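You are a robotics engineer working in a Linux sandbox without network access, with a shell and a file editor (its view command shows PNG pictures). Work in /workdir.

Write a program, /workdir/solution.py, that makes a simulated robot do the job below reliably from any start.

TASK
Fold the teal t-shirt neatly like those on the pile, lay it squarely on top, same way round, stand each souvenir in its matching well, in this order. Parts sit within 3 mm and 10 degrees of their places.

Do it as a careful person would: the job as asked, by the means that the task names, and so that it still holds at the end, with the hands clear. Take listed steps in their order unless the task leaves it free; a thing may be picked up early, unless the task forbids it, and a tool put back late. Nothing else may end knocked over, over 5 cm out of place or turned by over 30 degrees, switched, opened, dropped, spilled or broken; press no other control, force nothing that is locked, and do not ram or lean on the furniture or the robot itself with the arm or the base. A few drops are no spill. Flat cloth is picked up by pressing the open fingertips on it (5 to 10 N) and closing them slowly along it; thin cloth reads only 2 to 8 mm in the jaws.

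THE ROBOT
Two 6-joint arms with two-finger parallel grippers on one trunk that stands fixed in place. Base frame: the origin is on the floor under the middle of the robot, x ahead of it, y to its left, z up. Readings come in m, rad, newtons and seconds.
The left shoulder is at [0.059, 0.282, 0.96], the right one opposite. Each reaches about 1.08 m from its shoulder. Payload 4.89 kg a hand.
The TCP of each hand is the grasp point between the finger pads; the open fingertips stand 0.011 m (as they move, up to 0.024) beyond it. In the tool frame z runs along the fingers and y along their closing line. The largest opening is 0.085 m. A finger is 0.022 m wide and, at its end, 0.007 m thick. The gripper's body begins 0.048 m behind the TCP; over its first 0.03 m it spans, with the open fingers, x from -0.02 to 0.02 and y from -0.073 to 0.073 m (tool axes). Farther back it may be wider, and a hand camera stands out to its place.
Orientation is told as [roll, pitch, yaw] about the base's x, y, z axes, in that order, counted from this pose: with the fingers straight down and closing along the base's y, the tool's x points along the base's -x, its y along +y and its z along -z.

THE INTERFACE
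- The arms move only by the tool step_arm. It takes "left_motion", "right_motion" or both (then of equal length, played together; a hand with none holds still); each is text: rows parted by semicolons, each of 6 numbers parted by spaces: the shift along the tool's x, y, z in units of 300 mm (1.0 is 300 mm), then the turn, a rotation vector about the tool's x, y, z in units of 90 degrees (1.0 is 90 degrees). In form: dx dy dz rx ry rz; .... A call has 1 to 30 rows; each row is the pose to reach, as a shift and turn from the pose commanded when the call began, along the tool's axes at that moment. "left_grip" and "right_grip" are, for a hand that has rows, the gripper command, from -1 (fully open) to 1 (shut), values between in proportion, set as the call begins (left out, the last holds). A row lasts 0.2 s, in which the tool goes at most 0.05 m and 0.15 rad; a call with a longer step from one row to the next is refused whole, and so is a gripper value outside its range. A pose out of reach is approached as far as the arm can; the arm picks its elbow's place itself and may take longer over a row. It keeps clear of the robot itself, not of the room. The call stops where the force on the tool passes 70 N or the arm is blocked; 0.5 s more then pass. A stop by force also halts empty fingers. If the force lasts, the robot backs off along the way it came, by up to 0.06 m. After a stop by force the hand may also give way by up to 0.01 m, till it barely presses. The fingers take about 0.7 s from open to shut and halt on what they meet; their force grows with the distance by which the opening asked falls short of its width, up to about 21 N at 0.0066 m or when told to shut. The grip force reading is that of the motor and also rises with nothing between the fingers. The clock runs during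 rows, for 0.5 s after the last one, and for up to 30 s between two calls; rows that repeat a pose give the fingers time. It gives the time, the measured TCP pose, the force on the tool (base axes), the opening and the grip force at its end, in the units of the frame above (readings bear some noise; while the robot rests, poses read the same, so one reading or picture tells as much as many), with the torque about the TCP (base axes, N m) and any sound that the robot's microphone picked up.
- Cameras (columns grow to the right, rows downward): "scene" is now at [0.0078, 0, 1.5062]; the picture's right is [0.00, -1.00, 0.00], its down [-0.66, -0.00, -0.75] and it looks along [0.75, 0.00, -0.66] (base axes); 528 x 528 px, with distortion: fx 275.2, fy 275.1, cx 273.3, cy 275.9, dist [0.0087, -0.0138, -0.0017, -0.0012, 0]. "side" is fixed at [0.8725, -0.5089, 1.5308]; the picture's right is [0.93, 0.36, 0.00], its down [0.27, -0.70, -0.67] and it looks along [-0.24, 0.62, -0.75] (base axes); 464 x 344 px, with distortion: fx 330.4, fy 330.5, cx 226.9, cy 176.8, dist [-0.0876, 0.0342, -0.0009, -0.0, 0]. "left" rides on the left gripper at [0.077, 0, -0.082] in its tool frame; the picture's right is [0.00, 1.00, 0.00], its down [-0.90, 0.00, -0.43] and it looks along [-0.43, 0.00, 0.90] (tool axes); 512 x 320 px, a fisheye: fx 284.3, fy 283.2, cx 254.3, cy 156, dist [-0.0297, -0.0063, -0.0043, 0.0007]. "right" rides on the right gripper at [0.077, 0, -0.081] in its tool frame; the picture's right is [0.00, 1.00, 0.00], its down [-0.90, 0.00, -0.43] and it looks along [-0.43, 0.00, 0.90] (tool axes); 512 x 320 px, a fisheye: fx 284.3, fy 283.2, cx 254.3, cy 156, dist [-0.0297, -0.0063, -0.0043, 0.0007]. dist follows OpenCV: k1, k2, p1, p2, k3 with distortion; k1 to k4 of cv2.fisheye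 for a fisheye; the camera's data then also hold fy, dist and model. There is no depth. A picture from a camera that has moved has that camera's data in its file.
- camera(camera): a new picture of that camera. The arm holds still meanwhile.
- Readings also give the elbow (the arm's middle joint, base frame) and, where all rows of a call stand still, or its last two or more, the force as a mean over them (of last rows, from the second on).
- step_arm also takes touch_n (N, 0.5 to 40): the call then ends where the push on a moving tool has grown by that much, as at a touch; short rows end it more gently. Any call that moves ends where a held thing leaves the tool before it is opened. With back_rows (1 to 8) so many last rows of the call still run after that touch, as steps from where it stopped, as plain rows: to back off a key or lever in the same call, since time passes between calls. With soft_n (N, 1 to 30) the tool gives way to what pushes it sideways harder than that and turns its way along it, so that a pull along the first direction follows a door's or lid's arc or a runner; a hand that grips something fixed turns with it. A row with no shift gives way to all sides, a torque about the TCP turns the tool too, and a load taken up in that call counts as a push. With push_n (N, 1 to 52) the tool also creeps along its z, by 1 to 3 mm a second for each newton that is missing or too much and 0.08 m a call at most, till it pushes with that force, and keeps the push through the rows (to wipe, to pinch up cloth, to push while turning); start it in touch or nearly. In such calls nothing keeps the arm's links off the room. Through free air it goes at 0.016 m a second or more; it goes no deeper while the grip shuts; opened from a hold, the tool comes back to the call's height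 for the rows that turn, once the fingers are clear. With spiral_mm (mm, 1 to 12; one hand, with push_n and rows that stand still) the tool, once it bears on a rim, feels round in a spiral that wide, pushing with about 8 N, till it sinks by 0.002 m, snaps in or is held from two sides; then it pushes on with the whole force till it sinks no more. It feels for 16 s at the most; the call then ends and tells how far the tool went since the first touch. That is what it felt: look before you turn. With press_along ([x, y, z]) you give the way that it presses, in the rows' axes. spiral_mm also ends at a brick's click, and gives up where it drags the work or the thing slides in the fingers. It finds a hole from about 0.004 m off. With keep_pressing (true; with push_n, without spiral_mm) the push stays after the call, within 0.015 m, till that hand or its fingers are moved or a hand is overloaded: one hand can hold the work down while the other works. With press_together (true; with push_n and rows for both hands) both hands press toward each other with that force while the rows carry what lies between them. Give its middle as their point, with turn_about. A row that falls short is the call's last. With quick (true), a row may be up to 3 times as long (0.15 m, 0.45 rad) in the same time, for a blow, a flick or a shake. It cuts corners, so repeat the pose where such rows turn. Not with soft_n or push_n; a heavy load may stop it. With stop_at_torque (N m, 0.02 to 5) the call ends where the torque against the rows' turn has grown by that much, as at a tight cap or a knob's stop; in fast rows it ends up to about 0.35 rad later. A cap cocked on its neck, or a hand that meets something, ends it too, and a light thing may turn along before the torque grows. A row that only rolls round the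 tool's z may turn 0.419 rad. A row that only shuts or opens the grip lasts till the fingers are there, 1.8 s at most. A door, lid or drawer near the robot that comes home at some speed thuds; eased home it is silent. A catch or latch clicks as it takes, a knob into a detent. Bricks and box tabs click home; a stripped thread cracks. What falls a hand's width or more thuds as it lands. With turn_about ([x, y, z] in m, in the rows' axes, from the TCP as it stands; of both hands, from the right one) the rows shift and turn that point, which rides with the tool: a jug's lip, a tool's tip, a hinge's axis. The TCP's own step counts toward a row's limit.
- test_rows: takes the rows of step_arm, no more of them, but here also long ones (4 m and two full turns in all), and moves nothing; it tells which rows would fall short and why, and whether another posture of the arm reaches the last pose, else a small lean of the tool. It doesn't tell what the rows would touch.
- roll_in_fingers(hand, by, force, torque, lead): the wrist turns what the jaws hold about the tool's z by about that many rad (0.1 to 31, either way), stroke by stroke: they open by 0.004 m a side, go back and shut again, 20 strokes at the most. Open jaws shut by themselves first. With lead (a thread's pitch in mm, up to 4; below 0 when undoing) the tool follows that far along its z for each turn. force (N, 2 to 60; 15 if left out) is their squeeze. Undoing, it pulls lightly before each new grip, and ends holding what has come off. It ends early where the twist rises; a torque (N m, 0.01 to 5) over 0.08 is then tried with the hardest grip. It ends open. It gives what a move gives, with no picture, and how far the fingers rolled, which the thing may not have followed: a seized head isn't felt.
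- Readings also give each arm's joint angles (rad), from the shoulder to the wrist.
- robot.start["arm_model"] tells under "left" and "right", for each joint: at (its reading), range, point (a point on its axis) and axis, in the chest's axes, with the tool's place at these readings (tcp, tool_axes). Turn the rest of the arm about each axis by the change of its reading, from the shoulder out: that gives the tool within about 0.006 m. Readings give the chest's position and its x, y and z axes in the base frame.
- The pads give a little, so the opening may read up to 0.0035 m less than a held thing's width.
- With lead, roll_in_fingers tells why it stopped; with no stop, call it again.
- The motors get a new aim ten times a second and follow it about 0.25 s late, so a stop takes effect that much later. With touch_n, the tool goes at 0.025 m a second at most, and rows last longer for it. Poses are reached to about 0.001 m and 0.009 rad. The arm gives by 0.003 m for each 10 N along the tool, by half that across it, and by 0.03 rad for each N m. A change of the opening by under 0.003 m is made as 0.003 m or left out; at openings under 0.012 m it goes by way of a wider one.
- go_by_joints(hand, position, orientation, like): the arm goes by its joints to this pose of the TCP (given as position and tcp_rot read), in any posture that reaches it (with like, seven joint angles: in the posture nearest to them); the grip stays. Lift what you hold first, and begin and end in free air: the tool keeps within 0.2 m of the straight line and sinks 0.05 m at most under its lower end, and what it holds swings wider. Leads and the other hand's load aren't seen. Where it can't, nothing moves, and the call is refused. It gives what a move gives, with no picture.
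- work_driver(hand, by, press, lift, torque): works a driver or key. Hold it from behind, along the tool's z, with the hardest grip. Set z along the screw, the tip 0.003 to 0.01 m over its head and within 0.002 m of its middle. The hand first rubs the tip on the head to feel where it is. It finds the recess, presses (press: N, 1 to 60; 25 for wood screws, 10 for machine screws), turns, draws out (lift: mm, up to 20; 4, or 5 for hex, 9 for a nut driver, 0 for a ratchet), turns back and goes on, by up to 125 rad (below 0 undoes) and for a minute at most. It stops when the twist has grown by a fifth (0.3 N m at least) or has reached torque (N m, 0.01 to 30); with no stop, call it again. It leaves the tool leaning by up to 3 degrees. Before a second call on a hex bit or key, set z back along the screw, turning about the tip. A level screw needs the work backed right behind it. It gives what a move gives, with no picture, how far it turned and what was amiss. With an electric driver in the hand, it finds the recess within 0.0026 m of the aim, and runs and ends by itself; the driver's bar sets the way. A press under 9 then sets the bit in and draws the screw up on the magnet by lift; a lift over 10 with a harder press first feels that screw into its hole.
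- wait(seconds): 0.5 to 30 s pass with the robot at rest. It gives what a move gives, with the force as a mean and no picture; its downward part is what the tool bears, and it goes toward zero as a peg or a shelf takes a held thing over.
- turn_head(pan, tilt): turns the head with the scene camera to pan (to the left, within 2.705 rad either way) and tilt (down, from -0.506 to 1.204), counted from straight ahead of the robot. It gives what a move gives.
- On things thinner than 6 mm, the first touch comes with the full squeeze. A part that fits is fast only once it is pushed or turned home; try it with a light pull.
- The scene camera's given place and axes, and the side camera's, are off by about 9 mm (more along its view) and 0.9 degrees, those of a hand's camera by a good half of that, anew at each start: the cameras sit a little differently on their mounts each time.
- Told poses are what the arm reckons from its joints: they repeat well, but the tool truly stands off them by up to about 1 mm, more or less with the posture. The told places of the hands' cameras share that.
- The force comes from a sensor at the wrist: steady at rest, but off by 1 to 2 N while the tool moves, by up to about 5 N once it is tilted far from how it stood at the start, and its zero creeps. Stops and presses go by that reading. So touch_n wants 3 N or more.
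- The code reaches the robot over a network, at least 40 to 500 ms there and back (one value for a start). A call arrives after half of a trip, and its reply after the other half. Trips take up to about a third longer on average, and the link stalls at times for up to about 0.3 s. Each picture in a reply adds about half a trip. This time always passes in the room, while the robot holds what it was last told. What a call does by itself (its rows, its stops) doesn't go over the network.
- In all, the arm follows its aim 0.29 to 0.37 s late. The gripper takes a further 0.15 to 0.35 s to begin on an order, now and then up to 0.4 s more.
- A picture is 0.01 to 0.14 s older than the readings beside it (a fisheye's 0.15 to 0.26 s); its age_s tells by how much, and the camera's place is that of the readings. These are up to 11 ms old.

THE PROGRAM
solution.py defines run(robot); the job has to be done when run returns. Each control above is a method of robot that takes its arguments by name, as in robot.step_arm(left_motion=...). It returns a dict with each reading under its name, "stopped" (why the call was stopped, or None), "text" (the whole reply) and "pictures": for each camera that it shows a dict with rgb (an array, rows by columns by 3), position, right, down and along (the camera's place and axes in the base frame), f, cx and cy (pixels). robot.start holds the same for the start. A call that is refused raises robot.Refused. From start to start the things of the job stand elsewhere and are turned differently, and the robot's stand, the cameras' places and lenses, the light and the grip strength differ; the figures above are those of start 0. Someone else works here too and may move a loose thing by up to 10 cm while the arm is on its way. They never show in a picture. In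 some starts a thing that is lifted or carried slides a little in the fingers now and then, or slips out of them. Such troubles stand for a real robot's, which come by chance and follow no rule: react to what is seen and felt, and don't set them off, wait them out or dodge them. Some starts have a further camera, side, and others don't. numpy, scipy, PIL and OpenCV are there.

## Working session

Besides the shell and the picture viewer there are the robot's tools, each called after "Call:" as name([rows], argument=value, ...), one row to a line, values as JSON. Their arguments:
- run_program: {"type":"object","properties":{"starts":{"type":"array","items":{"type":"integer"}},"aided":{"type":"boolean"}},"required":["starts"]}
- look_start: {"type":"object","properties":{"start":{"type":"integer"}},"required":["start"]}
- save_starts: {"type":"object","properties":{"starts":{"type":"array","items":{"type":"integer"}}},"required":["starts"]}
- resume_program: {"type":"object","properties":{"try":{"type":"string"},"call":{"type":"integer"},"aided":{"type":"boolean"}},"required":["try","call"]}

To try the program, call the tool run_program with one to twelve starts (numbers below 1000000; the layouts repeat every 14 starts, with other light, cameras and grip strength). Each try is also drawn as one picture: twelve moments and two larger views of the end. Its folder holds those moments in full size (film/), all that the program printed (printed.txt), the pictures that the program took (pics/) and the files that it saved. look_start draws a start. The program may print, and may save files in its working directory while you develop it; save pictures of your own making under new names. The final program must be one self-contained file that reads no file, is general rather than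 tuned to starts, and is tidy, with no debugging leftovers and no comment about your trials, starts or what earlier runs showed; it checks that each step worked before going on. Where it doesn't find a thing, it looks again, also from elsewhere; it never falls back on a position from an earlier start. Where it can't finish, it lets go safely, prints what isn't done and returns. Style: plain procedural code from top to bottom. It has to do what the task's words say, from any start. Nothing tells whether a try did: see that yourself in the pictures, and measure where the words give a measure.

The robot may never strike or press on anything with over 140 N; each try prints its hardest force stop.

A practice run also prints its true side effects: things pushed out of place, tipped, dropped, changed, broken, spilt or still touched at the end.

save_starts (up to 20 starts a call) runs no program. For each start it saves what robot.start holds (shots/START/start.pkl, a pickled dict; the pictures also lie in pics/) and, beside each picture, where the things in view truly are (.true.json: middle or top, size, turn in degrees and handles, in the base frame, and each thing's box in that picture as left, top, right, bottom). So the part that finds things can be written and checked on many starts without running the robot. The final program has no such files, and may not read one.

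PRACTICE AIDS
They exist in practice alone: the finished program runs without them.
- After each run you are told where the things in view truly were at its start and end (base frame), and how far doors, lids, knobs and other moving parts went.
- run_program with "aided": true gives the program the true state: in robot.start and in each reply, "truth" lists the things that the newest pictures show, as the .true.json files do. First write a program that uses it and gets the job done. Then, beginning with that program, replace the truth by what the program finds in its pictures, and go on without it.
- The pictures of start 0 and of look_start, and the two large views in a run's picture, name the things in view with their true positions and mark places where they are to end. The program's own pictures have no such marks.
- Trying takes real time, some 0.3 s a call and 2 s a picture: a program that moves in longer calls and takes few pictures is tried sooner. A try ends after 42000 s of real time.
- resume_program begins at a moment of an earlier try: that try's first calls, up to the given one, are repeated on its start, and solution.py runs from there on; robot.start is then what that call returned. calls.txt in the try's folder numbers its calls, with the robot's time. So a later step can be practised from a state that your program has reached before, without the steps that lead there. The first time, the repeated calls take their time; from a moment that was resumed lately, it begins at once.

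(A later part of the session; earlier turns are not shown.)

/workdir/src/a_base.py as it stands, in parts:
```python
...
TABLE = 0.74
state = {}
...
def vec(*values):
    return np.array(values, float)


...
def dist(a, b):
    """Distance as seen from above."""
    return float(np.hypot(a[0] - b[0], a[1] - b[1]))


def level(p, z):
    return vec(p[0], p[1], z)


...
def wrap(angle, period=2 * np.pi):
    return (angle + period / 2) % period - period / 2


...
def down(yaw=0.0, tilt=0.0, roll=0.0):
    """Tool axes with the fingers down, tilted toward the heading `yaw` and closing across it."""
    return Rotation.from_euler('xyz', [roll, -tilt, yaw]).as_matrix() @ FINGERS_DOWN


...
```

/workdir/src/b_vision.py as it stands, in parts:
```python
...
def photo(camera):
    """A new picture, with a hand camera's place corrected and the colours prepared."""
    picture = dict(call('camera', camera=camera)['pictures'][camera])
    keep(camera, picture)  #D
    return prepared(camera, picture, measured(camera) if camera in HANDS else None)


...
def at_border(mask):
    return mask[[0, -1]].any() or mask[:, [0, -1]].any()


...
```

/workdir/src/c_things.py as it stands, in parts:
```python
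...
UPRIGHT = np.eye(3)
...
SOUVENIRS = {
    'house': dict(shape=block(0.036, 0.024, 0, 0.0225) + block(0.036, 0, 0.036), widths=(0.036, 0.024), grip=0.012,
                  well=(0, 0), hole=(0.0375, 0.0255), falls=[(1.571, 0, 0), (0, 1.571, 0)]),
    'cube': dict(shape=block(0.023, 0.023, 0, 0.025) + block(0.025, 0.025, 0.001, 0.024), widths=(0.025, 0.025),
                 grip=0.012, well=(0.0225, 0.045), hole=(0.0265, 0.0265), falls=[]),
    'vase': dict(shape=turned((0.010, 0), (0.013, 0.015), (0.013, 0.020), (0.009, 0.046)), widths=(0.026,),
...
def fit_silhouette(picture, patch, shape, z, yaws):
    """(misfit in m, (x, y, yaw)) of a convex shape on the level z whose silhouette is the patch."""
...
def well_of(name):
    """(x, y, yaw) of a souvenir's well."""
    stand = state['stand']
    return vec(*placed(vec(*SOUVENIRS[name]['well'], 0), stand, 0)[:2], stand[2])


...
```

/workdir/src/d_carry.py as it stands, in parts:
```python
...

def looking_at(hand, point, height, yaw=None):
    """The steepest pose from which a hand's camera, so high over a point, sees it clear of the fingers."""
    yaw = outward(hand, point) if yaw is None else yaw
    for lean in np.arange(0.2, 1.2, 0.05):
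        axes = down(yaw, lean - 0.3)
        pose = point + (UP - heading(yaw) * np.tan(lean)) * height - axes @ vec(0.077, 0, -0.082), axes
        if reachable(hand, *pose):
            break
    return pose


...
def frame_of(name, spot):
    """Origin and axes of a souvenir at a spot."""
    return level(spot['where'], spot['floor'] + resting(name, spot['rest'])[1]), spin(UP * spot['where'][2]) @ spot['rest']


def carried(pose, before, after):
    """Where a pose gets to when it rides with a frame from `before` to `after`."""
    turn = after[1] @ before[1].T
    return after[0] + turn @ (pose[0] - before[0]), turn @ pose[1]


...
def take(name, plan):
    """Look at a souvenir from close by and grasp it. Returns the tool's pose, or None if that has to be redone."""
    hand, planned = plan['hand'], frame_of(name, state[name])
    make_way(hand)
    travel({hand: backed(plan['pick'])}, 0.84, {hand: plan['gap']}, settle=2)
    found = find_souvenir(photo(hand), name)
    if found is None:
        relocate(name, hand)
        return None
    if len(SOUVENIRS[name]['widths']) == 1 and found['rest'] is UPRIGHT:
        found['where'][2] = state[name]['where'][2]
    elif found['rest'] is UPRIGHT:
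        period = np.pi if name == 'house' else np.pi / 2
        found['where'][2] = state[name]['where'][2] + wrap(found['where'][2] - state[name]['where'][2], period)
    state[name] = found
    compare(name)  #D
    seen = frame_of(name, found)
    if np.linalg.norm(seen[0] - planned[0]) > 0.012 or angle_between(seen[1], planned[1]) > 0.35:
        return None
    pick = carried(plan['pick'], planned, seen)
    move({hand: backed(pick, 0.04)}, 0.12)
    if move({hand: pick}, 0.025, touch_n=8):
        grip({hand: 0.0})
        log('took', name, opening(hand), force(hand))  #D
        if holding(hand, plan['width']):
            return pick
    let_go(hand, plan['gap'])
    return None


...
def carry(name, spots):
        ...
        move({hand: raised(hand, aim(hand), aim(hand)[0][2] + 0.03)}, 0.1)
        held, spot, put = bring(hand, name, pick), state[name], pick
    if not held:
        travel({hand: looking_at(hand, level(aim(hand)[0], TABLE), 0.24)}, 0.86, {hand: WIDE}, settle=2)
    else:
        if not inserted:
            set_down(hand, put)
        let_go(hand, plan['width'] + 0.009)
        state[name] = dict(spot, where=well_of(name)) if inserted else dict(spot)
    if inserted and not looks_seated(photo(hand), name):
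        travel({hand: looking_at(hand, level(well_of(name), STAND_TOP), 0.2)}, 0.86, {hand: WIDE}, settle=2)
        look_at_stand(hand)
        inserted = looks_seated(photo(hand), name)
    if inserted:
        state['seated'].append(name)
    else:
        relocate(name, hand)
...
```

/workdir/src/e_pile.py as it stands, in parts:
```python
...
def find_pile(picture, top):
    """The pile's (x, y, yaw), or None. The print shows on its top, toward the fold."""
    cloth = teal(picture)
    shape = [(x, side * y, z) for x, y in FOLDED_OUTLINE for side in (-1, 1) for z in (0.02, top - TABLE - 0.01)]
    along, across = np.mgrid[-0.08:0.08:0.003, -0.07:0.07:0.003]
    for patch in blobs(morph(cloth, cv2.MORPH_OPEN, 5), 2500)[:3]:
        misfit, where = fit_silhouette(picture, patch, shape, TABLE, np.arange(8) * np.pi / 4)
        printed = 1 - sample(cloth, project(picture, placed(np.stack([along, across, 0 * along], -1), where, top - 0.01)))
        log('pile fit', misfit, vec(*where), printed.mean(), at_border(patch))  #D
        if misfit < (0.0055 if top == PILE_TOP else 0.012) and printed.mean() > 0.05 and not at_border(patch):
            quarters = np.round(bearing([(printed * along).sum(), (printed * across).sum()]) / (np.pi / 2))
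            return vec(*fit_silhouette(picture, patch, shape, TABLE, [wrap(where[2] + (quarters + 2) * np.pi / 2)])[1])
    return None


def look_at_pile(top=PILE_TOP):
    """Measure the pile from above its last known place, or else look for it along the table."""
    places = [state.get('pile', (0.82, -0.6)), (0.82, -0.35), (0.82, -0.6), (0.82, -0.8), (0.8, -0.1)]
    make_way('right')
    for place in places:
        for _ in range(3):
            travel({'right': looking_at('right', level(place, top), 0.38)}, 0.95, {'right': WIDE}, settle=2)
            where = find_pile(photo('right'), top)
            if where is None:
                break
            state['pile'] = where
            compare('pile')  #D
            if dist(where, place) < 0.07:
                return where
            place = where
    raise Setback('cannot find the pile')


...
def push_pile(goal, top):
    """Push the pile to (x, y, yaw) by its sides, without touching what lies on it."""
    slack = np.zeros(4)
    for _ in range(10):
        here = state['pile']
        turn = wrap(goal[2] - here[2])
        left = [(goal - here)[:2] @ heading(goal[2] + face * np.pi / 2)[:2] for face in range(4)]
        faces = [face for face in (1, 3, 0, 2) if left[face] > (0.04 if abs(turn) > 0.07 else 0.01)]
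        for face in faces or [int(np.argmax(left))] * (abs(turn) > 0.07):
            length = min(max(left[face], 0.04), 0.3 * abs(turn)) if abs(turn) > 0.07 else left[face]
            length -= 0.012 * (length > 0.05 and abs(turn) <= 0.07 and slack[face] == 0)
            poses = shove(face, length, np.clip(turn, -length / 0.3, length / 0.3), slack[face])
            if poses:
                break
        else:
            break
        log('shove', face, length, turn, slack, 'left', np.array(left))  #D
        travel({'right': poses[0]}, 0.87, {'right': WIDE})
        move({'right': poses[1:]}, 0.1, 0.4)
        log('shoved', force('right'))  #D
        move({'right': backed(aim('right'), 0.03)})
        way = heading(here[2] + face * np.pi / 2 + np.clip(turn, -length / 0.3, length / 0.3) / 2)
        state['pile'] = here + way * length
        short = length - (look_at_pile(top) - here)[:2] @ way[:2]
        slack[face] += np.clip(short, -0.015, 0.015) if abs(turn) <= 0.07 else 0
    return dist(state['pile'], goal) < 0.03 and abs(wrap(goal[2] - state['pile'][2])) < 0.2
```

View /workdir/v/a.png

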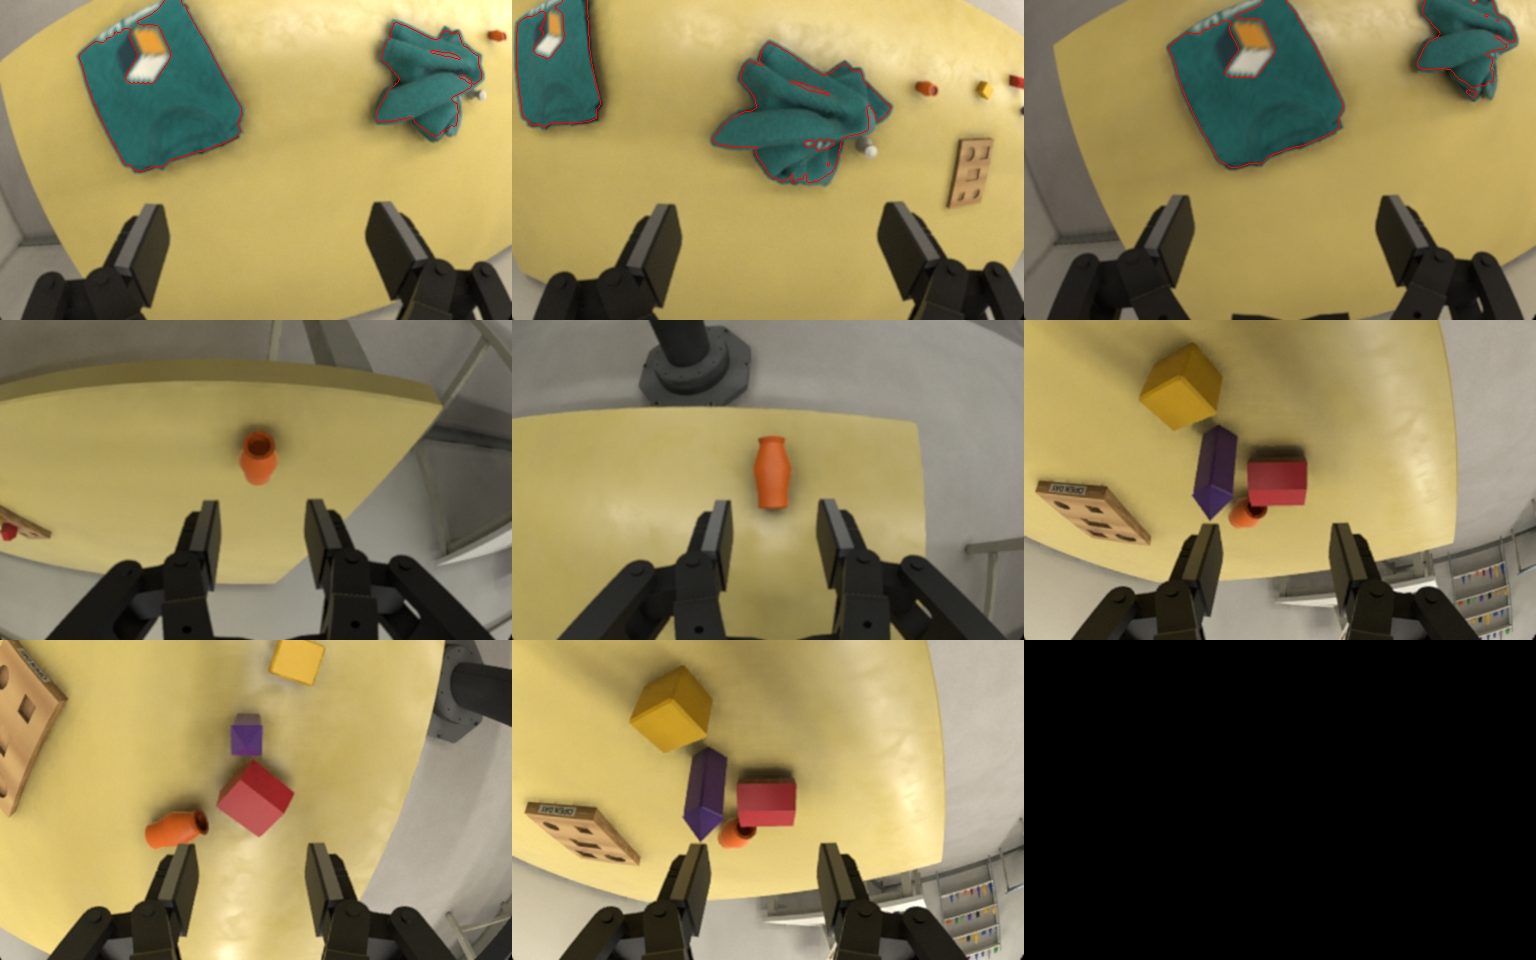

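```bash
cd /workdir && python3 - <<'E'
import re
s=open('src/e_pile.py').read()
s=s.replace("[int(np.argmax(left))] * (abs(turn) > 0.07)","[int(np.argmax(left))] * int(abs(turn) > 0.07)")
s=s.replace('''    """The pile's (x, y, yaw), or None. The print shows on its top, toward the fold."""''','''    """The pile's (x, y, yaw) or None, and whether all of it is in view. The print shows on top, toward the fold."""''')
s=s.replace(" and printed.mean() > 0.05 and not at_border(patch):"," and printed.mean() > 0.05:")
s=s.replace('''            return vec(*fit_silhouette(picture, patch, shape, TABLE, [wrap(where[2] + (quarters + 2) * np.pi / 2)])[1])
    return None''','''            yaw = wrap(where[2] + (quarters + 2) * np.pi / 2)
            return vec(*fit_silhouette(picture, patch, shape, TABLE, [yaw])[1]), not at_border(patch)
    return None, False''')
s=s.replace("looking_at('right', level(place, top), 0.38)","looking_at('right', level(place, top), 0.4, aside=0.38)")
s=s.replace("where = find_pile(photo('right'), top)","where, whole = find_pile(photo('right'), top)")
s=s.replace("if dist(where, place) < 0.07:","if whole and dist(where, place) < 0.07:")
s=s.replace("places = [state.get('pile', (0.82, -0.6)), (0.82, -0.35), (0.82, -0.6), (0.82, -0.8), (0.8, -0.1)]","places = [state.get('pile', (0.82, -0.6)), (0.75, -0.7), (0.8, -0.35), (0.9, -0.6), (0.8, -0.1)]")
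open('src/e_pile.py','w').write(s)
s=open('src/d_carry.py').read()
s=s.replace('''def looking_at(hand, point, height, yaw=None):''','''def looking_at(hand, point, height, yaw=None, aside=0.3):''')
s=s.replace("axes = down(yaw, lean - 0.3)","axes = down(yaw, lean - aside)")
s=s.replace('''    if len(SOUVENIRS[name]['widths']) == 1 and found['rest'] is UPRIGHT:''','''    if found['misfit'] > 0.0012 > state[name]['misfit'] and dist(middle_of(name, found), middle_of(name, state[name])) < 0.015:
        found = state[name]
    elif len(SOUVENIRS[name]['widths']) == 1 and found['rest'] is UPRIGHT:''')
s=s.replace('''def carried(pose, before, after):''','''def middle_of(name, spot):
    origin, axes = frame_of(name, spot)
    return origin + axes @ np.mean(SOUVENIRS[name]['shape'], axis=0)


def carried(pose, before, after):''')
s=s.replace("state[name] = dict(spot, where=well_of(name)) if inserted else dict(spot)","state[name] = dict(spot, where=well_of(name) if inserted else spot['where'], misfit=0.002)")
open('src/d_carry.py','w').write(s)
E
cat dev/cloth0.py dev/fold0.py
```

```text
# ---- cloth, partly aided
def corners(tag=''):
    p = shot('scene', tag); t = truth()
    log('corners', tag, t['own_corners'], 'neck', t['neck'], 'open', t['lies_open'])
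    return np.array(t['own_corners'] + [t['neck']]), p
def held(h): return S['r'][h + '_grip_width'] > 0.0008
def lowest_ray(p, top):
    m = cv2.morphologyEx(teal(p['rgb']).astype(np.uint8), cv2.MORPH_OPEN, np.ones((3, 3), np.uint8))
    v, u = np.nonzero(m)
    d = rays(p, np.c_[u, v]); o = p['position']
    hd = np.hypot(d[:, 0], d[:, 1]); s = ((top[:2] - o[:2]) @ d[:, :2].T) / hd ** 2
    X = o + d * s[:, None]
    ok = (s > 0) & (np.hypot(*(X[:, :2] - top[:2]).T) < 0.16) & (X[:, 2] < top[2])
    k = np.zeros_like(m); k[v[ok], u[ok]] = 1
    n, lab, st, _ = cv2.connectedComponentsWithStats(k)
    if n < 2: return None
    ok = lab[v, u] == 1 + np.argmax(st[1:, 4])
    low = ok & (X[:, 2] < X[ok, 2].min() + 0.012)
    return o, unit(d[low].mean(0)), X[low].mean(0)
def meet(rs):
    M = sum(np.eye(3) - np.outer(d, d) for o, d, _ in rs); b = sum((np.eye(3) - np.outer(d, d)) @ o for o, d, _ in rs)
    return np.linalg.solve(M, b)
def take_lowest(h):
    top = S['cmd'][OT[h]][0]
    C, p = corners('hang')
    r0 = lowest_ray(p, top); z = max(r0[2][2], 0.95)
    Ra, R = down(SG[h] * 1.35, -1.25), down(SG[h] * 0.6, -1.25)
    move({h: (A(top[0], top[1], z) - Ra[:, 2] * 0.2, Ra)}, v=0.3, w=1.0, quick=True, grips={h: 0.085})
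    r1 = lowest_ray(shot(h, 'tipa'), top); z = r1[2][2]
    move({h: (A(top[0], top[1], z) - R[:, 2] * 0.18, R)}, v=0.24, w=0.72)
    r2 = lowest_ray(shot(h, 'tipb'), top)
    C, p = corners('hang2'); i = int(np.argmin(C[:4, 2]))
    P = meet([r1, r2]); log('tip', P, 'true', i, C[i], 'err', P - C[i])
    if np.linalg.norm(P - C[i]) > 0.03: P = C[i] + A(0, 0, 0.005)
    Q = P + A(0, 0, 0.008) + R[:, 2] * 0.0
    move({h: [(Q - R[:, 2] * 0.09, R), (Q, R)]}, v=0.2)
    shot(h, 'tipc')
    grip({h: 0}, rows=5); status('air grasp')
    if not held(h): raise RuntimeError('missed tip')
    return i, top[2] - Q[2]
def hand_over(h, z):
    o = OT[h]; zz = 1.27
    move({h: (A(0.62, -0.04 * SG[h], zz), down(SG[h] * 0.8, -0.6)), o: (A(0.62, -0.2 * SG[o], zz), down(SG[o] * 0.8, -0.5))}, v=0.24, w=0.72)
    move({h: [S['cmd'][h]] * 4 + [(A(0.6, 0, z), down(SG[h] * 0.7, -1.1))], o: [S['cmd'][o]] * 4 + [(A(0.5, -0.33 * SG[o], 1.1), down(SG[o] * 1.0, -1.0))]}, v=0.24, grips={o: 0.085})
def lean(h, p, yaw, least=0.0):
    for t in np.radians(np.arange(0, 80, 4)):
        if t >= least and feasible(h, p + A(0, 0, 0.01), down(yaw, -t), 0.8): return down(yaw, -t)
    return down(yaw, -1.2)
def pinch(tg, opening=0.045, push=7, mode='push'):
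    """tg: hand -> (point on table, yaw)"""
    poses = {}
    for h, (P, yaw) in tg.items():
        R = lean(h, A(P[0], P[1], 0.8), yaw); t = np.arccos(np.clip(-R[2, 2], -1, 1))
        poses[h] = (A(P[0], P[1], TABLE + 0.002 + 0.011 * np.sin(t)) - R[:, 2] * tipz(opening), R)
    way = {}
    for h, (p, R) in poses.items():
        a = S['cmd'][h]; up = (ceiling(h, *a, 0.85), a[1]); top = (ceiling(h, p, R, 0.85), R)
        way[h] = [up] + route(h, up, top) + [(p + A(0, 0, 0.03), R)]
    move(way, v=0.3, w=1.0, quick=True, grips={h: opening for h in tg})
    for h in tg: shot(h, 'prepinch')
    if mode == 'push':
        move(poses, v=0.1); status('down')
        grip({h: 0 for h in tg}, rows=5, push_n=push)
    else:
        move({h: (p - A(0, 0, 0.001), R) for h, (p, R) in poses.items()}, v=0.1); status('down')
        grip({h: 0 for h in tg}, rows=6)
    status('pinched ' + mode)
    for h in tg: shot(h, 'pinched')
    move({h: (S['cmd'][h][0] + A(0, 0, 0.03), None) for h in tg}, v=0.15); status('raised')
    for h in tg: shot(h, 'raised')
    if not all(held(h) for h in tg): raise RuntimeError('missed pinch')
def both(x, z, w, yaw, pitch, y0=-0.04):
    return {h: (A(x, y0 - SG[h] * w / 2, z), down(SG[h] * yaw, pitch)) for h in HANDS}
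def chain(*steps): return {h: [s[h] for s in steps] for h in HANDS}
def wrap_half(a): return (a + np.pi / 2) % np.pi - np.pi / 2
def pinch_yaw(h, P, inward, along=False):
    """yaw that closes along (or across) the inward direction"""
    a = np.arctan2(inward[1], inward[0]) + (0 if along else np.pi / 2)
    rad = np.arctan2(P[1] + 0.42 * SG[h], P[0] - 0.06)
    return rad + wrap_half(a - rad)

# ---- folding helpers
UP = A(0, 0, 1)
def tipz(w): return 0.024 - 0.013 * (w / 0.085) ** 2
def at(tip, R, w=0.0): return (np.asarray(tip) - R[:, 2] * tipz(w), R)
def leaned(h, tip, close, toward=None, least=0.0, sign=None):
    """tool closing along `close`, leaning about it as little as reach allows"""
    close = unit(close); out = np.cross(close, UP)
    rad = unit(A(tip[0] - 0.06, tip[1] + 0.42 * SG[h], 0))
    if out @ rad < 0: close, out = -close, -out
    for t in np.radians(np.arange(0, 50, 3)):
        R = frame(-UP * np.cos(t) + out * np.sin(t), close)
        if t >= least and feasible(h, at(tip + UP * 0.05, R)[0], R, 0.803): return R
    return R
def go(tg, z=0.85, grips=None):
    way = {}
    for h, (p, R) in tg.items():
        a = S['cmd'][h]; up = (ceiling(h, *a, z), a[1]); top = (ceiling(h, p, R, z), R)
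        way[h] = [up] + route(h, up, top) + [(p, R)]
    return move(way, v=0.3, w=1.0, quick=True, grips=grips)
def nip(tg, opening=0.045, tag='', z=TABLE + 0.001):
    poses = {h: at(A(P[0], P[1], z + 0.011 * np.hypot(*R[:2, 2])), R, opening) for h, (P, R) in tg.items()}
    go({h: (p + UP * 0.04, R) for h, (p, R) in poses.items()}, grips={h: opening for h in tg})
    for h in tg: shot(h, tag + 'pre')
    move(poses, v=0.1); status(tag + 'down')
    grip({h: 0 for h in tg}, rows=6); status(tag + 'nipped')
    for h in tg: shot(h, tag + 'nip')
def look(tag, away=True):
    if away: go({h: (A(0.70, -0.02 - SG[h] * 0.2, 1.02), frame(A(-0.25, SG[h] * -0.1, -1), A(0, -1, 0) * 0 + A(0.0, 1, 0)) @ rotv([0, 0, 0])) for h in HANDS})
    for c in ('scene', 'left', 'right', 'side'):
        if c != 'side' or S['side']: shot(c, tag)
    log('truth', tag, truth())
def views(tag):
    for c in ('scene', 'side'):
        if c != 'side' or S['side']: shot(c, tag)
```

```bash
cd /workdir && cat dev/exp1.py dev/exp2.py; cat dev/multi.py dev/top.py; ls runs/006_start4 | head -50
```

```text
VAR = {0: ('tent', 'push', 0.045, False), 1: ('sleeve', 'push', 0.045, False), 2: ('tent', 'pos', 0.045, False), 3: ('sleeve', 'pos', 0.045, False), 4: ('tent', 'push', 0.045, True),
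       5: ('sleeve', 'push', 0.045, True), 6: ('tent', 'push', 0.06, False), 7: ('shoulder', 'push', 0.06, False), 8: ('tent', 'pos', 0.03, False), 9: ('sleeve', 'push', 0.03, False), 10: ('shoulder', 'pos', 0.045, True), 11: ('tent', 'pos', 0.06, True)}
LP = [0.5346, 0.6668, 0.5821, 0.556, 0.683, 0.5193, 0.5957, 0.5092, 0.6646, 0.629, 0.5397, 0.6048]
def lay(w, length, away, near):
    x0, x1 = (near + 0.0, near + length) if away else (min(near + length, 1.02), min(near + length, 1.02) - length)
    mid = lambda s: both(x0 + (x1 - x0) * s, TABLE + 0.025 + length * (1 - s), w, 0.5, -1.3 + 1.0 * s if not away else -0.6)
    move(chain(both(x0, TABLE + length + 0.06, w, 0.5, -1.35 if not away else -0.7)), v=0.2, hold=5)
    corners('hanging'); status('hanging')
    move(chain(mid(0), mid(0.5), mid(1)), v=0.24); status('laid')
    grip({h: 0.06 for h in HANDS}, rows=3)
    move({h: [(ceiling(h, *S['cmd'][h], 0.86), None), (A(0.72, -SG[h] * 0.3 - 0.04, 1.08), down(SG[h] * 0.5, -0.1))] for h in HANDS}, v=0.3, w=1.0, quick=True)
    C, p = corners('laid'); shot('left', 'laid'); shot('right', 'laid')
    return C
def run(robot):
    init(robot)
    k = int(np.argmin(np.abs(np.array(LP) - robot.start['left_position'][0]))); var, mode, opening, across = VAR[k]
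    print(k, VAR[k])
    try: job(robot, var, mode, opening, across)
    except Exception as e:
        import traceback; log(traceback.format_exc()); print('FAILED', repr(e))
def job(robot, var, mode, opening, across):
    near, left = table_edges(robot.start['pictures']['scene']); log('table', near, left)
    move({h: (A(0.72, -SG[h] * 0.25 + 0.03 * (h == 'left') - 0.2 * (h == 'right'), 1.0), down(0)) for h in HANDS}, v=0.3, w=1, quick=True)
    shot('left', 'survey'); shot('right', 'survey')
    move({'left': (A(0.74, 0.03, 0.98), down(-0.2, -0.1))}, v=0.3, w=1, quick=True); shot('left', 'survey')
    clear(near, left)
    travel('left', A(0.6, 0.35, 1.0), down(0))
    call('turn_head', pan=0, tilt=0.6)
    C, p = corners('cleared'); c = np.array(truth()['centre']); P = c + (C[3] - c) * 0.3
    R = lean('right', A(P[0], P[1], 0.85), 0.1)
    travel('right', A(P[0], P[1], 0.86), R, grips={'right': 0.06}); shot('right', 'heap')
    move({'right': (A(P[0], P[1], 0.778), R)}, v=0.15); status('down')
    grip({'right': 0}, rows=6); status('heap')
    if not held('right'): raise RuntimeError('missed heap')
    move({'right': [(A(P[0] - 0.04, P[1], 0.95), down(0.3, -0.6)), (A(0.66, -0.1, 1.25), down(0.6, -0.9)), (A(0.6, 0, 1.4), down(0.7, -0.9))], 'left': [(None, None), (None, None), (A(0.5, 0.33, 1.1), down(-1.0, -1.0))]}, v=0.24)
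    i, d = take_lowest('left')
    hand_over('left', 1.55)
    j, L = take_lowest('right'); log('pair', i, j, L)
    w = L + 0.03
    move(both(0.75, 1.15, w, 1.0, -0.6), v=0.24, hold=3); status('stretched')
    C, p = corners('diag'); shot('left', 'diag'); shot('right', 'diag')
    if {i, j} not in ({0, 2}, {1, 3}): raise RuntimeError('not diagonal')
    hemh = 'left' if i < 2 else 'right'; a = min(i, j); b = 1 - a; s2 = 5 - max(i, j)
    if var == 'tent':
        e = np.sign(C[s2, 0] - C[b, 0]); hB = 1.15 - C[b, 2]; log('side', e, hB)
        x0 = 0.85 if e > 0 else 0.7
        move(chain(both(x0, 1.12, w, 1.0, -0.6), both(x0, TABLE + 0.32, w, 1.0, -0.6), both(x0 - e * 0.08, TABLE + hB + 0.03, w, 1.0, -0.6), both(x0 - e * 0.14, TABLE + hB + 0.015, w, 1.0, -0.6)), v=0.2)
        corners('tent'); shot('left', 'tent')
        move(chain(both(x0 - e * 0.14, TABLE + hB - 0.015, w, 1.0, -0.6), both(x0 - e * 0.14 + e * (hB - 0.05), TABLE + 0.04, w, 0.8, -0.5)), v=0.2)
        o = OT[hemh]
        grip({o: 0.06}, rows=3); move({o: (ceiling(o, *S['cmd'][o], 0.95), None)}, v=0.24)
        C, p = corners('tentlaid'); shot(o, 'tentlaid')
        inward = unit((unit((C[a] - C[b]) * [1, 1, 0]) + unit((S['cmd'][o][0] - C[b]) * [1, 1, 0])))
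        P = C[b] + inward * (0.012 if not across else 0.025)
        pinch({o: (P, pinch_yaw(o, P, inward, across))}, opening, mode=mode)
        right_has = a if hemh == 'right' else b
    else:
        move(chain(both(0.62, 1.12, w, 1.0, -0.6), both(0.62, TABLE + 0.31, w, 1.0, -0.6), both(0.9, TABLE + 0.035, w, 0.6, -0.3)), v=0.2)
        keep = OT[hemh] if var == 'sleeve' else None
        rel = [h for h in HANDS if h != keep]
        grip({h: 0.06 for h in rel}, rows=3); move({h: (A(0.72, S['cmd'][h][0][1], 1.0), None) for h in rel}, v=0.24)
        C, p = corners('diaglaid'); shot(hemh, 'diaglaid')
        if var == 'sleeve':
            inward = unit(unit((C[4] - C[s2]) * [1, 1, 0]) + unit((C[a] - C[s2]) * [1, 1, 0]) * 0.6)
            P = C[s2] + inward * (0.012 if not across else 0.025)
            pinch({hemh: (P, pinch_yaw(hemh, P, inward, across))}, opening, mode=mode); w = 0.5
        else:
            tg = {}
            for h, s in ((hemh, s2), (OT[hemh], max(i, j))):
                inward = unit((C[a] + C[b]) / 2 * [1, 1, 0] - C[4] * [1, 1, 0]); inward = unit((C[a] - C[4]) * [1, 1, 0])
                P = C[4] + (C[s] - C[4]) * 0.6
                tg[h] = (P, pinch_yaw(h, P, inward, across))
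            pinch(tg, opening, mode=mode); w = np.linalg.norm((tg['left'][0] - tg['right'][0])[:2]) - 0.005
        move(chain(both(0.75, 1.0, w, 0.7, -0.5)), v=0.24)
        C = lay(w, 0.36 if var == 'sleeve' else 0.4, True, near + 0.04)
        tg = {}
        for h, n in ((('left', 0), ('right', 1)) if C[0, 1] > C[1, 1] else (('left', 1), ('right', 0))):
            inward = unit(unit((C[1 - n] - C[n]) * [1, 1, 0]) + unit((C[4] - (C[0] + C[1]) / 2) * [1, 1, 0]))
            P = C[n] + inward * (0.012 if not across else 0.025)
            tg[h] = (P, pinch_yaw(h, P, inward, across))
            if h == 'right': right_has = n
        pinch(tg, opening, mode=mode)
    log('right has', right_has)
    move(chain(both(0.75, 1.05, 0.28, 0.6, -0.5), both(0.8, 1.28, 0.295, 0.6, -1.0)), v=0.24, hold=3); corners('hemhem'); status('hemhem')
    C = lay(0.295, 0.46, False, near + 0.02)
    print('done')
PILE = {1: dict(centre=[0.859, -0.572, 0.771], yaw=-82), 2: dict(centre=[0.84, -0.519, 0.771], yaw=-115), 3: dict(centre=[0.861, -0.637, 0.771], yaw=-72)}
def run(robot):
    init(robot); t = robot.start['t']
    S['side'] = True
    try: shot('side')
    except Exception: S['side'] = False
    var = 1 if t < 150 else 2 if t < 180 else 3
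    try: job(var)
    except Exception as e:
        import traceback; log(traceback.format_exc()); print('FAILED', repr(e))
def roll_in(R, h, a, lat): return rotv(np.cross(UP, lat * -SG[h]) * a) @ R
def job(var):
    shot('scene'); T = truth(); neck = np.array(T['neck']) * [1, 1, 0]
    y0 = {1: -0.021, 2: -0.018, 3: -0.052}[var]
    N = A(neck[0] + 0.012, y0, TABLE); lat = A(0, 1, 0); dn = A(-1, 0, 0)
    def P(l, a, z=0.0): return N + lat * l + dn * a + UP * z
    half = 0.165 if var == 1 else 0.172
    def side(al, l0, tag, F=0.098, op=0.045):
        Rs = {h: leaned(h, P(-SG[h] * l0, al), lat, least=0.15) for h in HANDS}
        nip({h: (P(-SG[h] * l0, al), Rs[h]) for h in HANDS}, op, tag)
        r = l0 - F; way = {h: [] for h in HANDS}
        for h in HANDS:
            for s in (0.15, 0.35, 0.55, 0.75, 0.92):
                tip = P(-SG[h] * (F + r * np.cos(np.pi * s)), al, 0.004 + 0.85 * r * np.sin(np.pi * s))
                way[h].append(at(tip, roll_in(Rs[h], h, 0.55 * min(1, s / 0.75), lat)))
        move({h: w[:3] for h, w in way.items()}, v=0.12); views(tag + 'mid'); status('mid')
        move({h: w[3:] for h, w in way.items()}, v=0.1); views(tag + 'end'); status('end')
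        for h in HANDS: shot(h, tag + 'end')
        grip({h: 0.025 for h in HANDS}, rows=2)
        move({h: (S['cmd'][h][0] + UP * 0.05, None) for h in HANDS}, v=0.15)
        look(tag + 'done')
    if var == 1:
        side(0.13, half + 0.008, 'slv'); side(0.41, half - 0.005, 'hem')
    elif var == 2:
        side(0.23, half - 0.003, 'pit'); side(0.41, half - 0.005, 'hem')
    else:
        side(0.10, half + 0.004, 'slv'); side(0.38, half - 0.005, 'hem')
    if var != 2:
        a0, a1 = 0.05, 0.435
    else:
        a0, a1 = 0.42, 0.06
    Rs = {}
    for h in HANDS:
        p = P(-SG[h] * 0.092, min(a0, a1)); rad = unit(A(p[0] - 0.06, p[1] + 0.42 * SG[h], 0))
        Rs[h] = leaned(h, p, np.cross(UP, rad), least=0.2)
    nip({h: (P(-SG[h] * 0.092, a0), Rs[h]) for h in HANDS}, 0.055, 'half')
    way = {h: [] for h in HANDS}; r = (a1 - a0) / 2
    for h in HANDS:
        for s in (0.1, 0.25, 0.4, 0.55, 0.7, 0.85, 0.96):
            tip = P(-SG[h] * 0.088, a0 + r * (1 - np.cos(np.pi * s)), 0.006 + 0.75 * abs(r) * np.sin(np.pi * s))
            p, R = at(tip, Rs[h])
            way[h].append((ceiling(h, A(p[0], p[1], 0.77), R, p[2]), R))
    move({h: w[:4] for h, w in way.items()}, v=0.18); views('halfmid'); status('mid')
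    for h in HANDS: shot(h, 'halfmid')
    move({h: w[4:] for h, w in way.items()}, v=0.15); views('halfend'); status('end')
    grip({h: 0.03 for h in HANDS}, rows=2)
    move({h: (ceiling(h, *S['cmd'][h], 0.84), None) for h in HANDS}, v=0.15)
    look('halfdone')
    # transfer by the fold edge
    inward = dn if var != 2 else -dn
    E = P(0, (a0 + a1) / 2) + inward * 0.012
    R = down(np.pi / 2)
    go({'left': (A(0.55, 0.35, 1.05), down(0))})
    nip({'right': (E, R)}, 0.065, 'edge')
    h = 'right'
    move({h: [at(E + inward * 0.02 + UP * 0.08, R), at(E + (inward * 0.1 if var != 2 else 0) + UP * 0.2, R), at(A(0.7, -0.06, 1.03), R)]}, v=0.2); status('lifted'); views('lifted'); shot(h, 'lifted')
    pile = PILE[var]; log(pile)
    c = np.array(pile['centre']) * [1, 1, 0]; d = heading(np.radians(pile['yaw'] + 90))
    ang = np.arctan2(d[1], d[0])
    R1 = down(ang - np.pi / 2) if var != 2 else down(ang - np.pi / 2)
    def tilt(a): return rotv(np.cross(d, UP) * a) @ R1
    top = 0.781
    move({h: [at(A(0.75, -0.25, 1.05), down(0.3)), at(A(0.78, -0.4, 1.07), down(-0.8)), at(c + UP * 1.07, tilt(0.3)), at(c + d * 0.15 + UP * 1.05, tilt(0.55))]}, v=0.22, w=0.7); status('over'); views('over')
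    move({h: [at(c + d * 0.15 + UP * (top + 0.205), tilt(0.55)), at(c + d * 0.05 + UP * (top + 0.16), tilt(0.45))]}, v=0.15); views('lay1'); shot(h, 'lay1')
    move({h: [at(c - d * 0.05 + UP * (top + 0.08), tilt(0.4)), at(c - d * 0.105 + UP * (top + 0.012), tilt(0.4))]}, v=0.15); views('lay2'); shot(h, 'lay2'); status('laid')
    grip({h: 0.05}, rows=2)
    move({h: [(S['cmd'][h][0] - d * 0.03 + UP * 0.06, None), (c + UP * 1.0 - d * 0.12, None), (None, down(ang, 0.15))]}, v=0.22, w=0.7)
    look('final', False)
import sys,glob,pickle,re,os; sys.path.insert(0,'/workdir/dev')
import cv2,numpy as np; from show import tile
ims=[]; sc=float(sys.argv[4]) if len(sys.argv)>4 else 1
crop=eval(sys.argv[5]) if len(sys.argv)>5 else (92,436,0,528)
for r in sys.argv[1].split(','):
  for d in sorted(glob.glob('/workdir/runs/%s'%r),key=lambda d:(d.split('_start')[0],int(d.split('start')[-1]))):
    for f in sorted(glob.glob(d+'/s[0-9]*.pkl')):
        if not re.search(sys.argv[2],os.path.basename(f)): continue
        im=pickle.load(open(f,'rb'))['rgb']
        if im.shape[0]==528: im=im[crop[0]:crop[1],crop[2]:crop[3]]
        im=cv2.resize(im,None,fx=sc,fy=sc,interpolation=cv2.INTER_CUBIC if sc>1 else cv2.INTER_AREA)
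        cv2.putText(im,d.split('start')[-1]+' '+os.path.basename(f)[:-4],(3,12),0,0.42,(255,0,0),1); ims.append(im)
cv2.imwrite('/workdir/v/a.png',tile(ims,int(sys.argv[3]))[...,::-1]); print(len(ims))
import sys,glob,pickle,re,os; sys.path.insert(0,'/workdir/dev')
from lib import *; from show import tile
def top(p,box,res,z,label=''):
    im=ortho(p,box,res,z).copy()
    for y in np.arange(np.ceil(box[2]*20)/20,box[3],0.05):
        u=int((box[3]-y)/res); cv2.line(im,(u,0),(u,6),(255,0,0),1)
        if round(y*20)%2==0: cv2.putText(im,'%.1f'%y,(u-10,18),0,0.35,(255,0,0),1)
    for x in np.arange(np.ceil(box[0]*20)/20,box[1],0.05):
        v=int((box[1]-x)/res); cv2.line(im,(0,v),(6,v),(255,0,0),1)
        if round(x*20)%2==0: cv2.putText(im,'%.1f'%x,(8,v+4),0,0.35,(255,0,0),1)
    cv2.putText(im,label,(5,im.shape[0]-6),0,0.45,(255,0,0),1)
    return im
if __name__=='__main__':
    ims=[]; box=eval(sys.argv[3]); res=float(sys.argv[4]); cols=int(sys.argv[5]); z=float(sys.argv[6]) if len(sys.argv)>6 else 0.745
    for r in sys.argv[1].split(','):
      for d in sorted(glob.glob('/workdir/runs/%s'%r)):
        for f in sorted(glob.glob(d+'/s[0-9]*.pkl')):
            if re.search(sys.argv[2],os.path.basename(f)): ims.append(top(pickle.load(open(f,'rb')),box,res,z,d.split('start')[-1]+' '+os.path.basename(f)[:-4]))
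    cv2.imwrite('/workdir/v/a.png',tile(ims,cols)[...,::-1]); print(len(ims))
calls.txt
film
film.png
log.txt
pics
printed.txt
s001_survey_left.pkl
s002_survey_right.pkl
s003_survey_left.pkl
s004_hover_stand_left.pkl
s005_held_stand_left.pkl
s006_hover_cube_left.pkl
s007_held_cube_left.pkl
s008_hover_house_left.pkl
s009_held_house_left.pkl
s010_hover_vase_left.pkl
s011_held_vase_left.pkl
s012_hover_tower_left.pkl
s013_held_tower_left.pkl
s014_cleared_scene.pkl
s015_heap_right.pkl
s016_hang_scene.pkl
s017_tipa_left.pkl
s018_tipb_left.pkl
s019_hang2_scene.pkl
s020_tipc_left.pkl
s021_hang_scene.pkl
s022_tipa_right.pkl
s023_tipb_right.pkl
s024_hang2_scene.pkl
s025_tipc_right.pkl
s026_diag_scene.pkl
s027_diag_left.pkl
s028_diag_right.pkl
s029_tent_scene.pkl
s030_tent_left.pkl
s031_tentlaid_scene.pkl
s032_tentlaid_left.pkl
s033_prepinch_left.pkl
s034_pinched_left.pkl
s035_raised_left.pkl
s036_hemhem_scene.pkl
s037_hanging_scene.pkl
s038_laid_scene.pkl
s039_laid_left.pkl
s040_laid_right.pkl
solution.py
```

```bash
cd /workdir && python3 dev/multi.py '006_start*' 'cleared_scene|diag_scene|diaglaid_scene|_laid_scene' 8 0.6 '(130,440,100,440)'
```

```text
41
```

View /workdir/v/a.png

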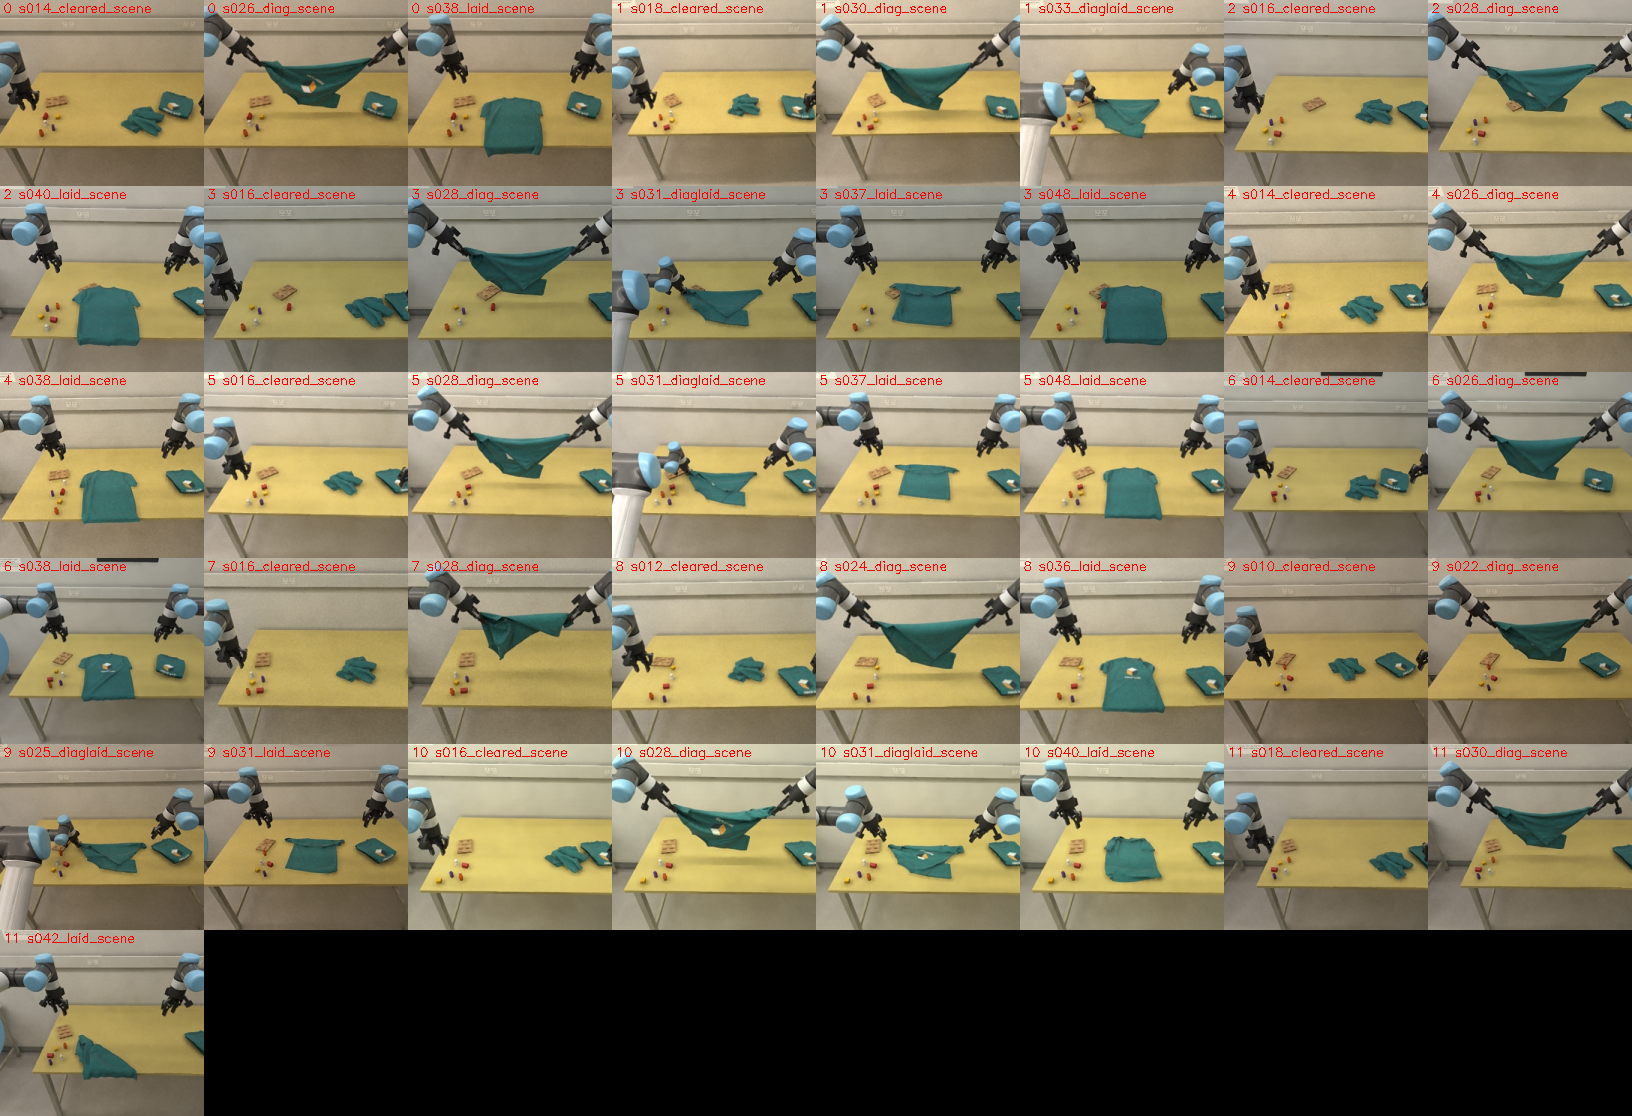

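```bash
cd /workdir && python3 dev/top.py '006_start1,006_start3,006_start5,006_start9,006_start10' 'diaglaid_(left|right)|_laid_(left|right)' '(0.5,1.1,-0.4,0.35)' 0.0024 5
```

```text
17
```

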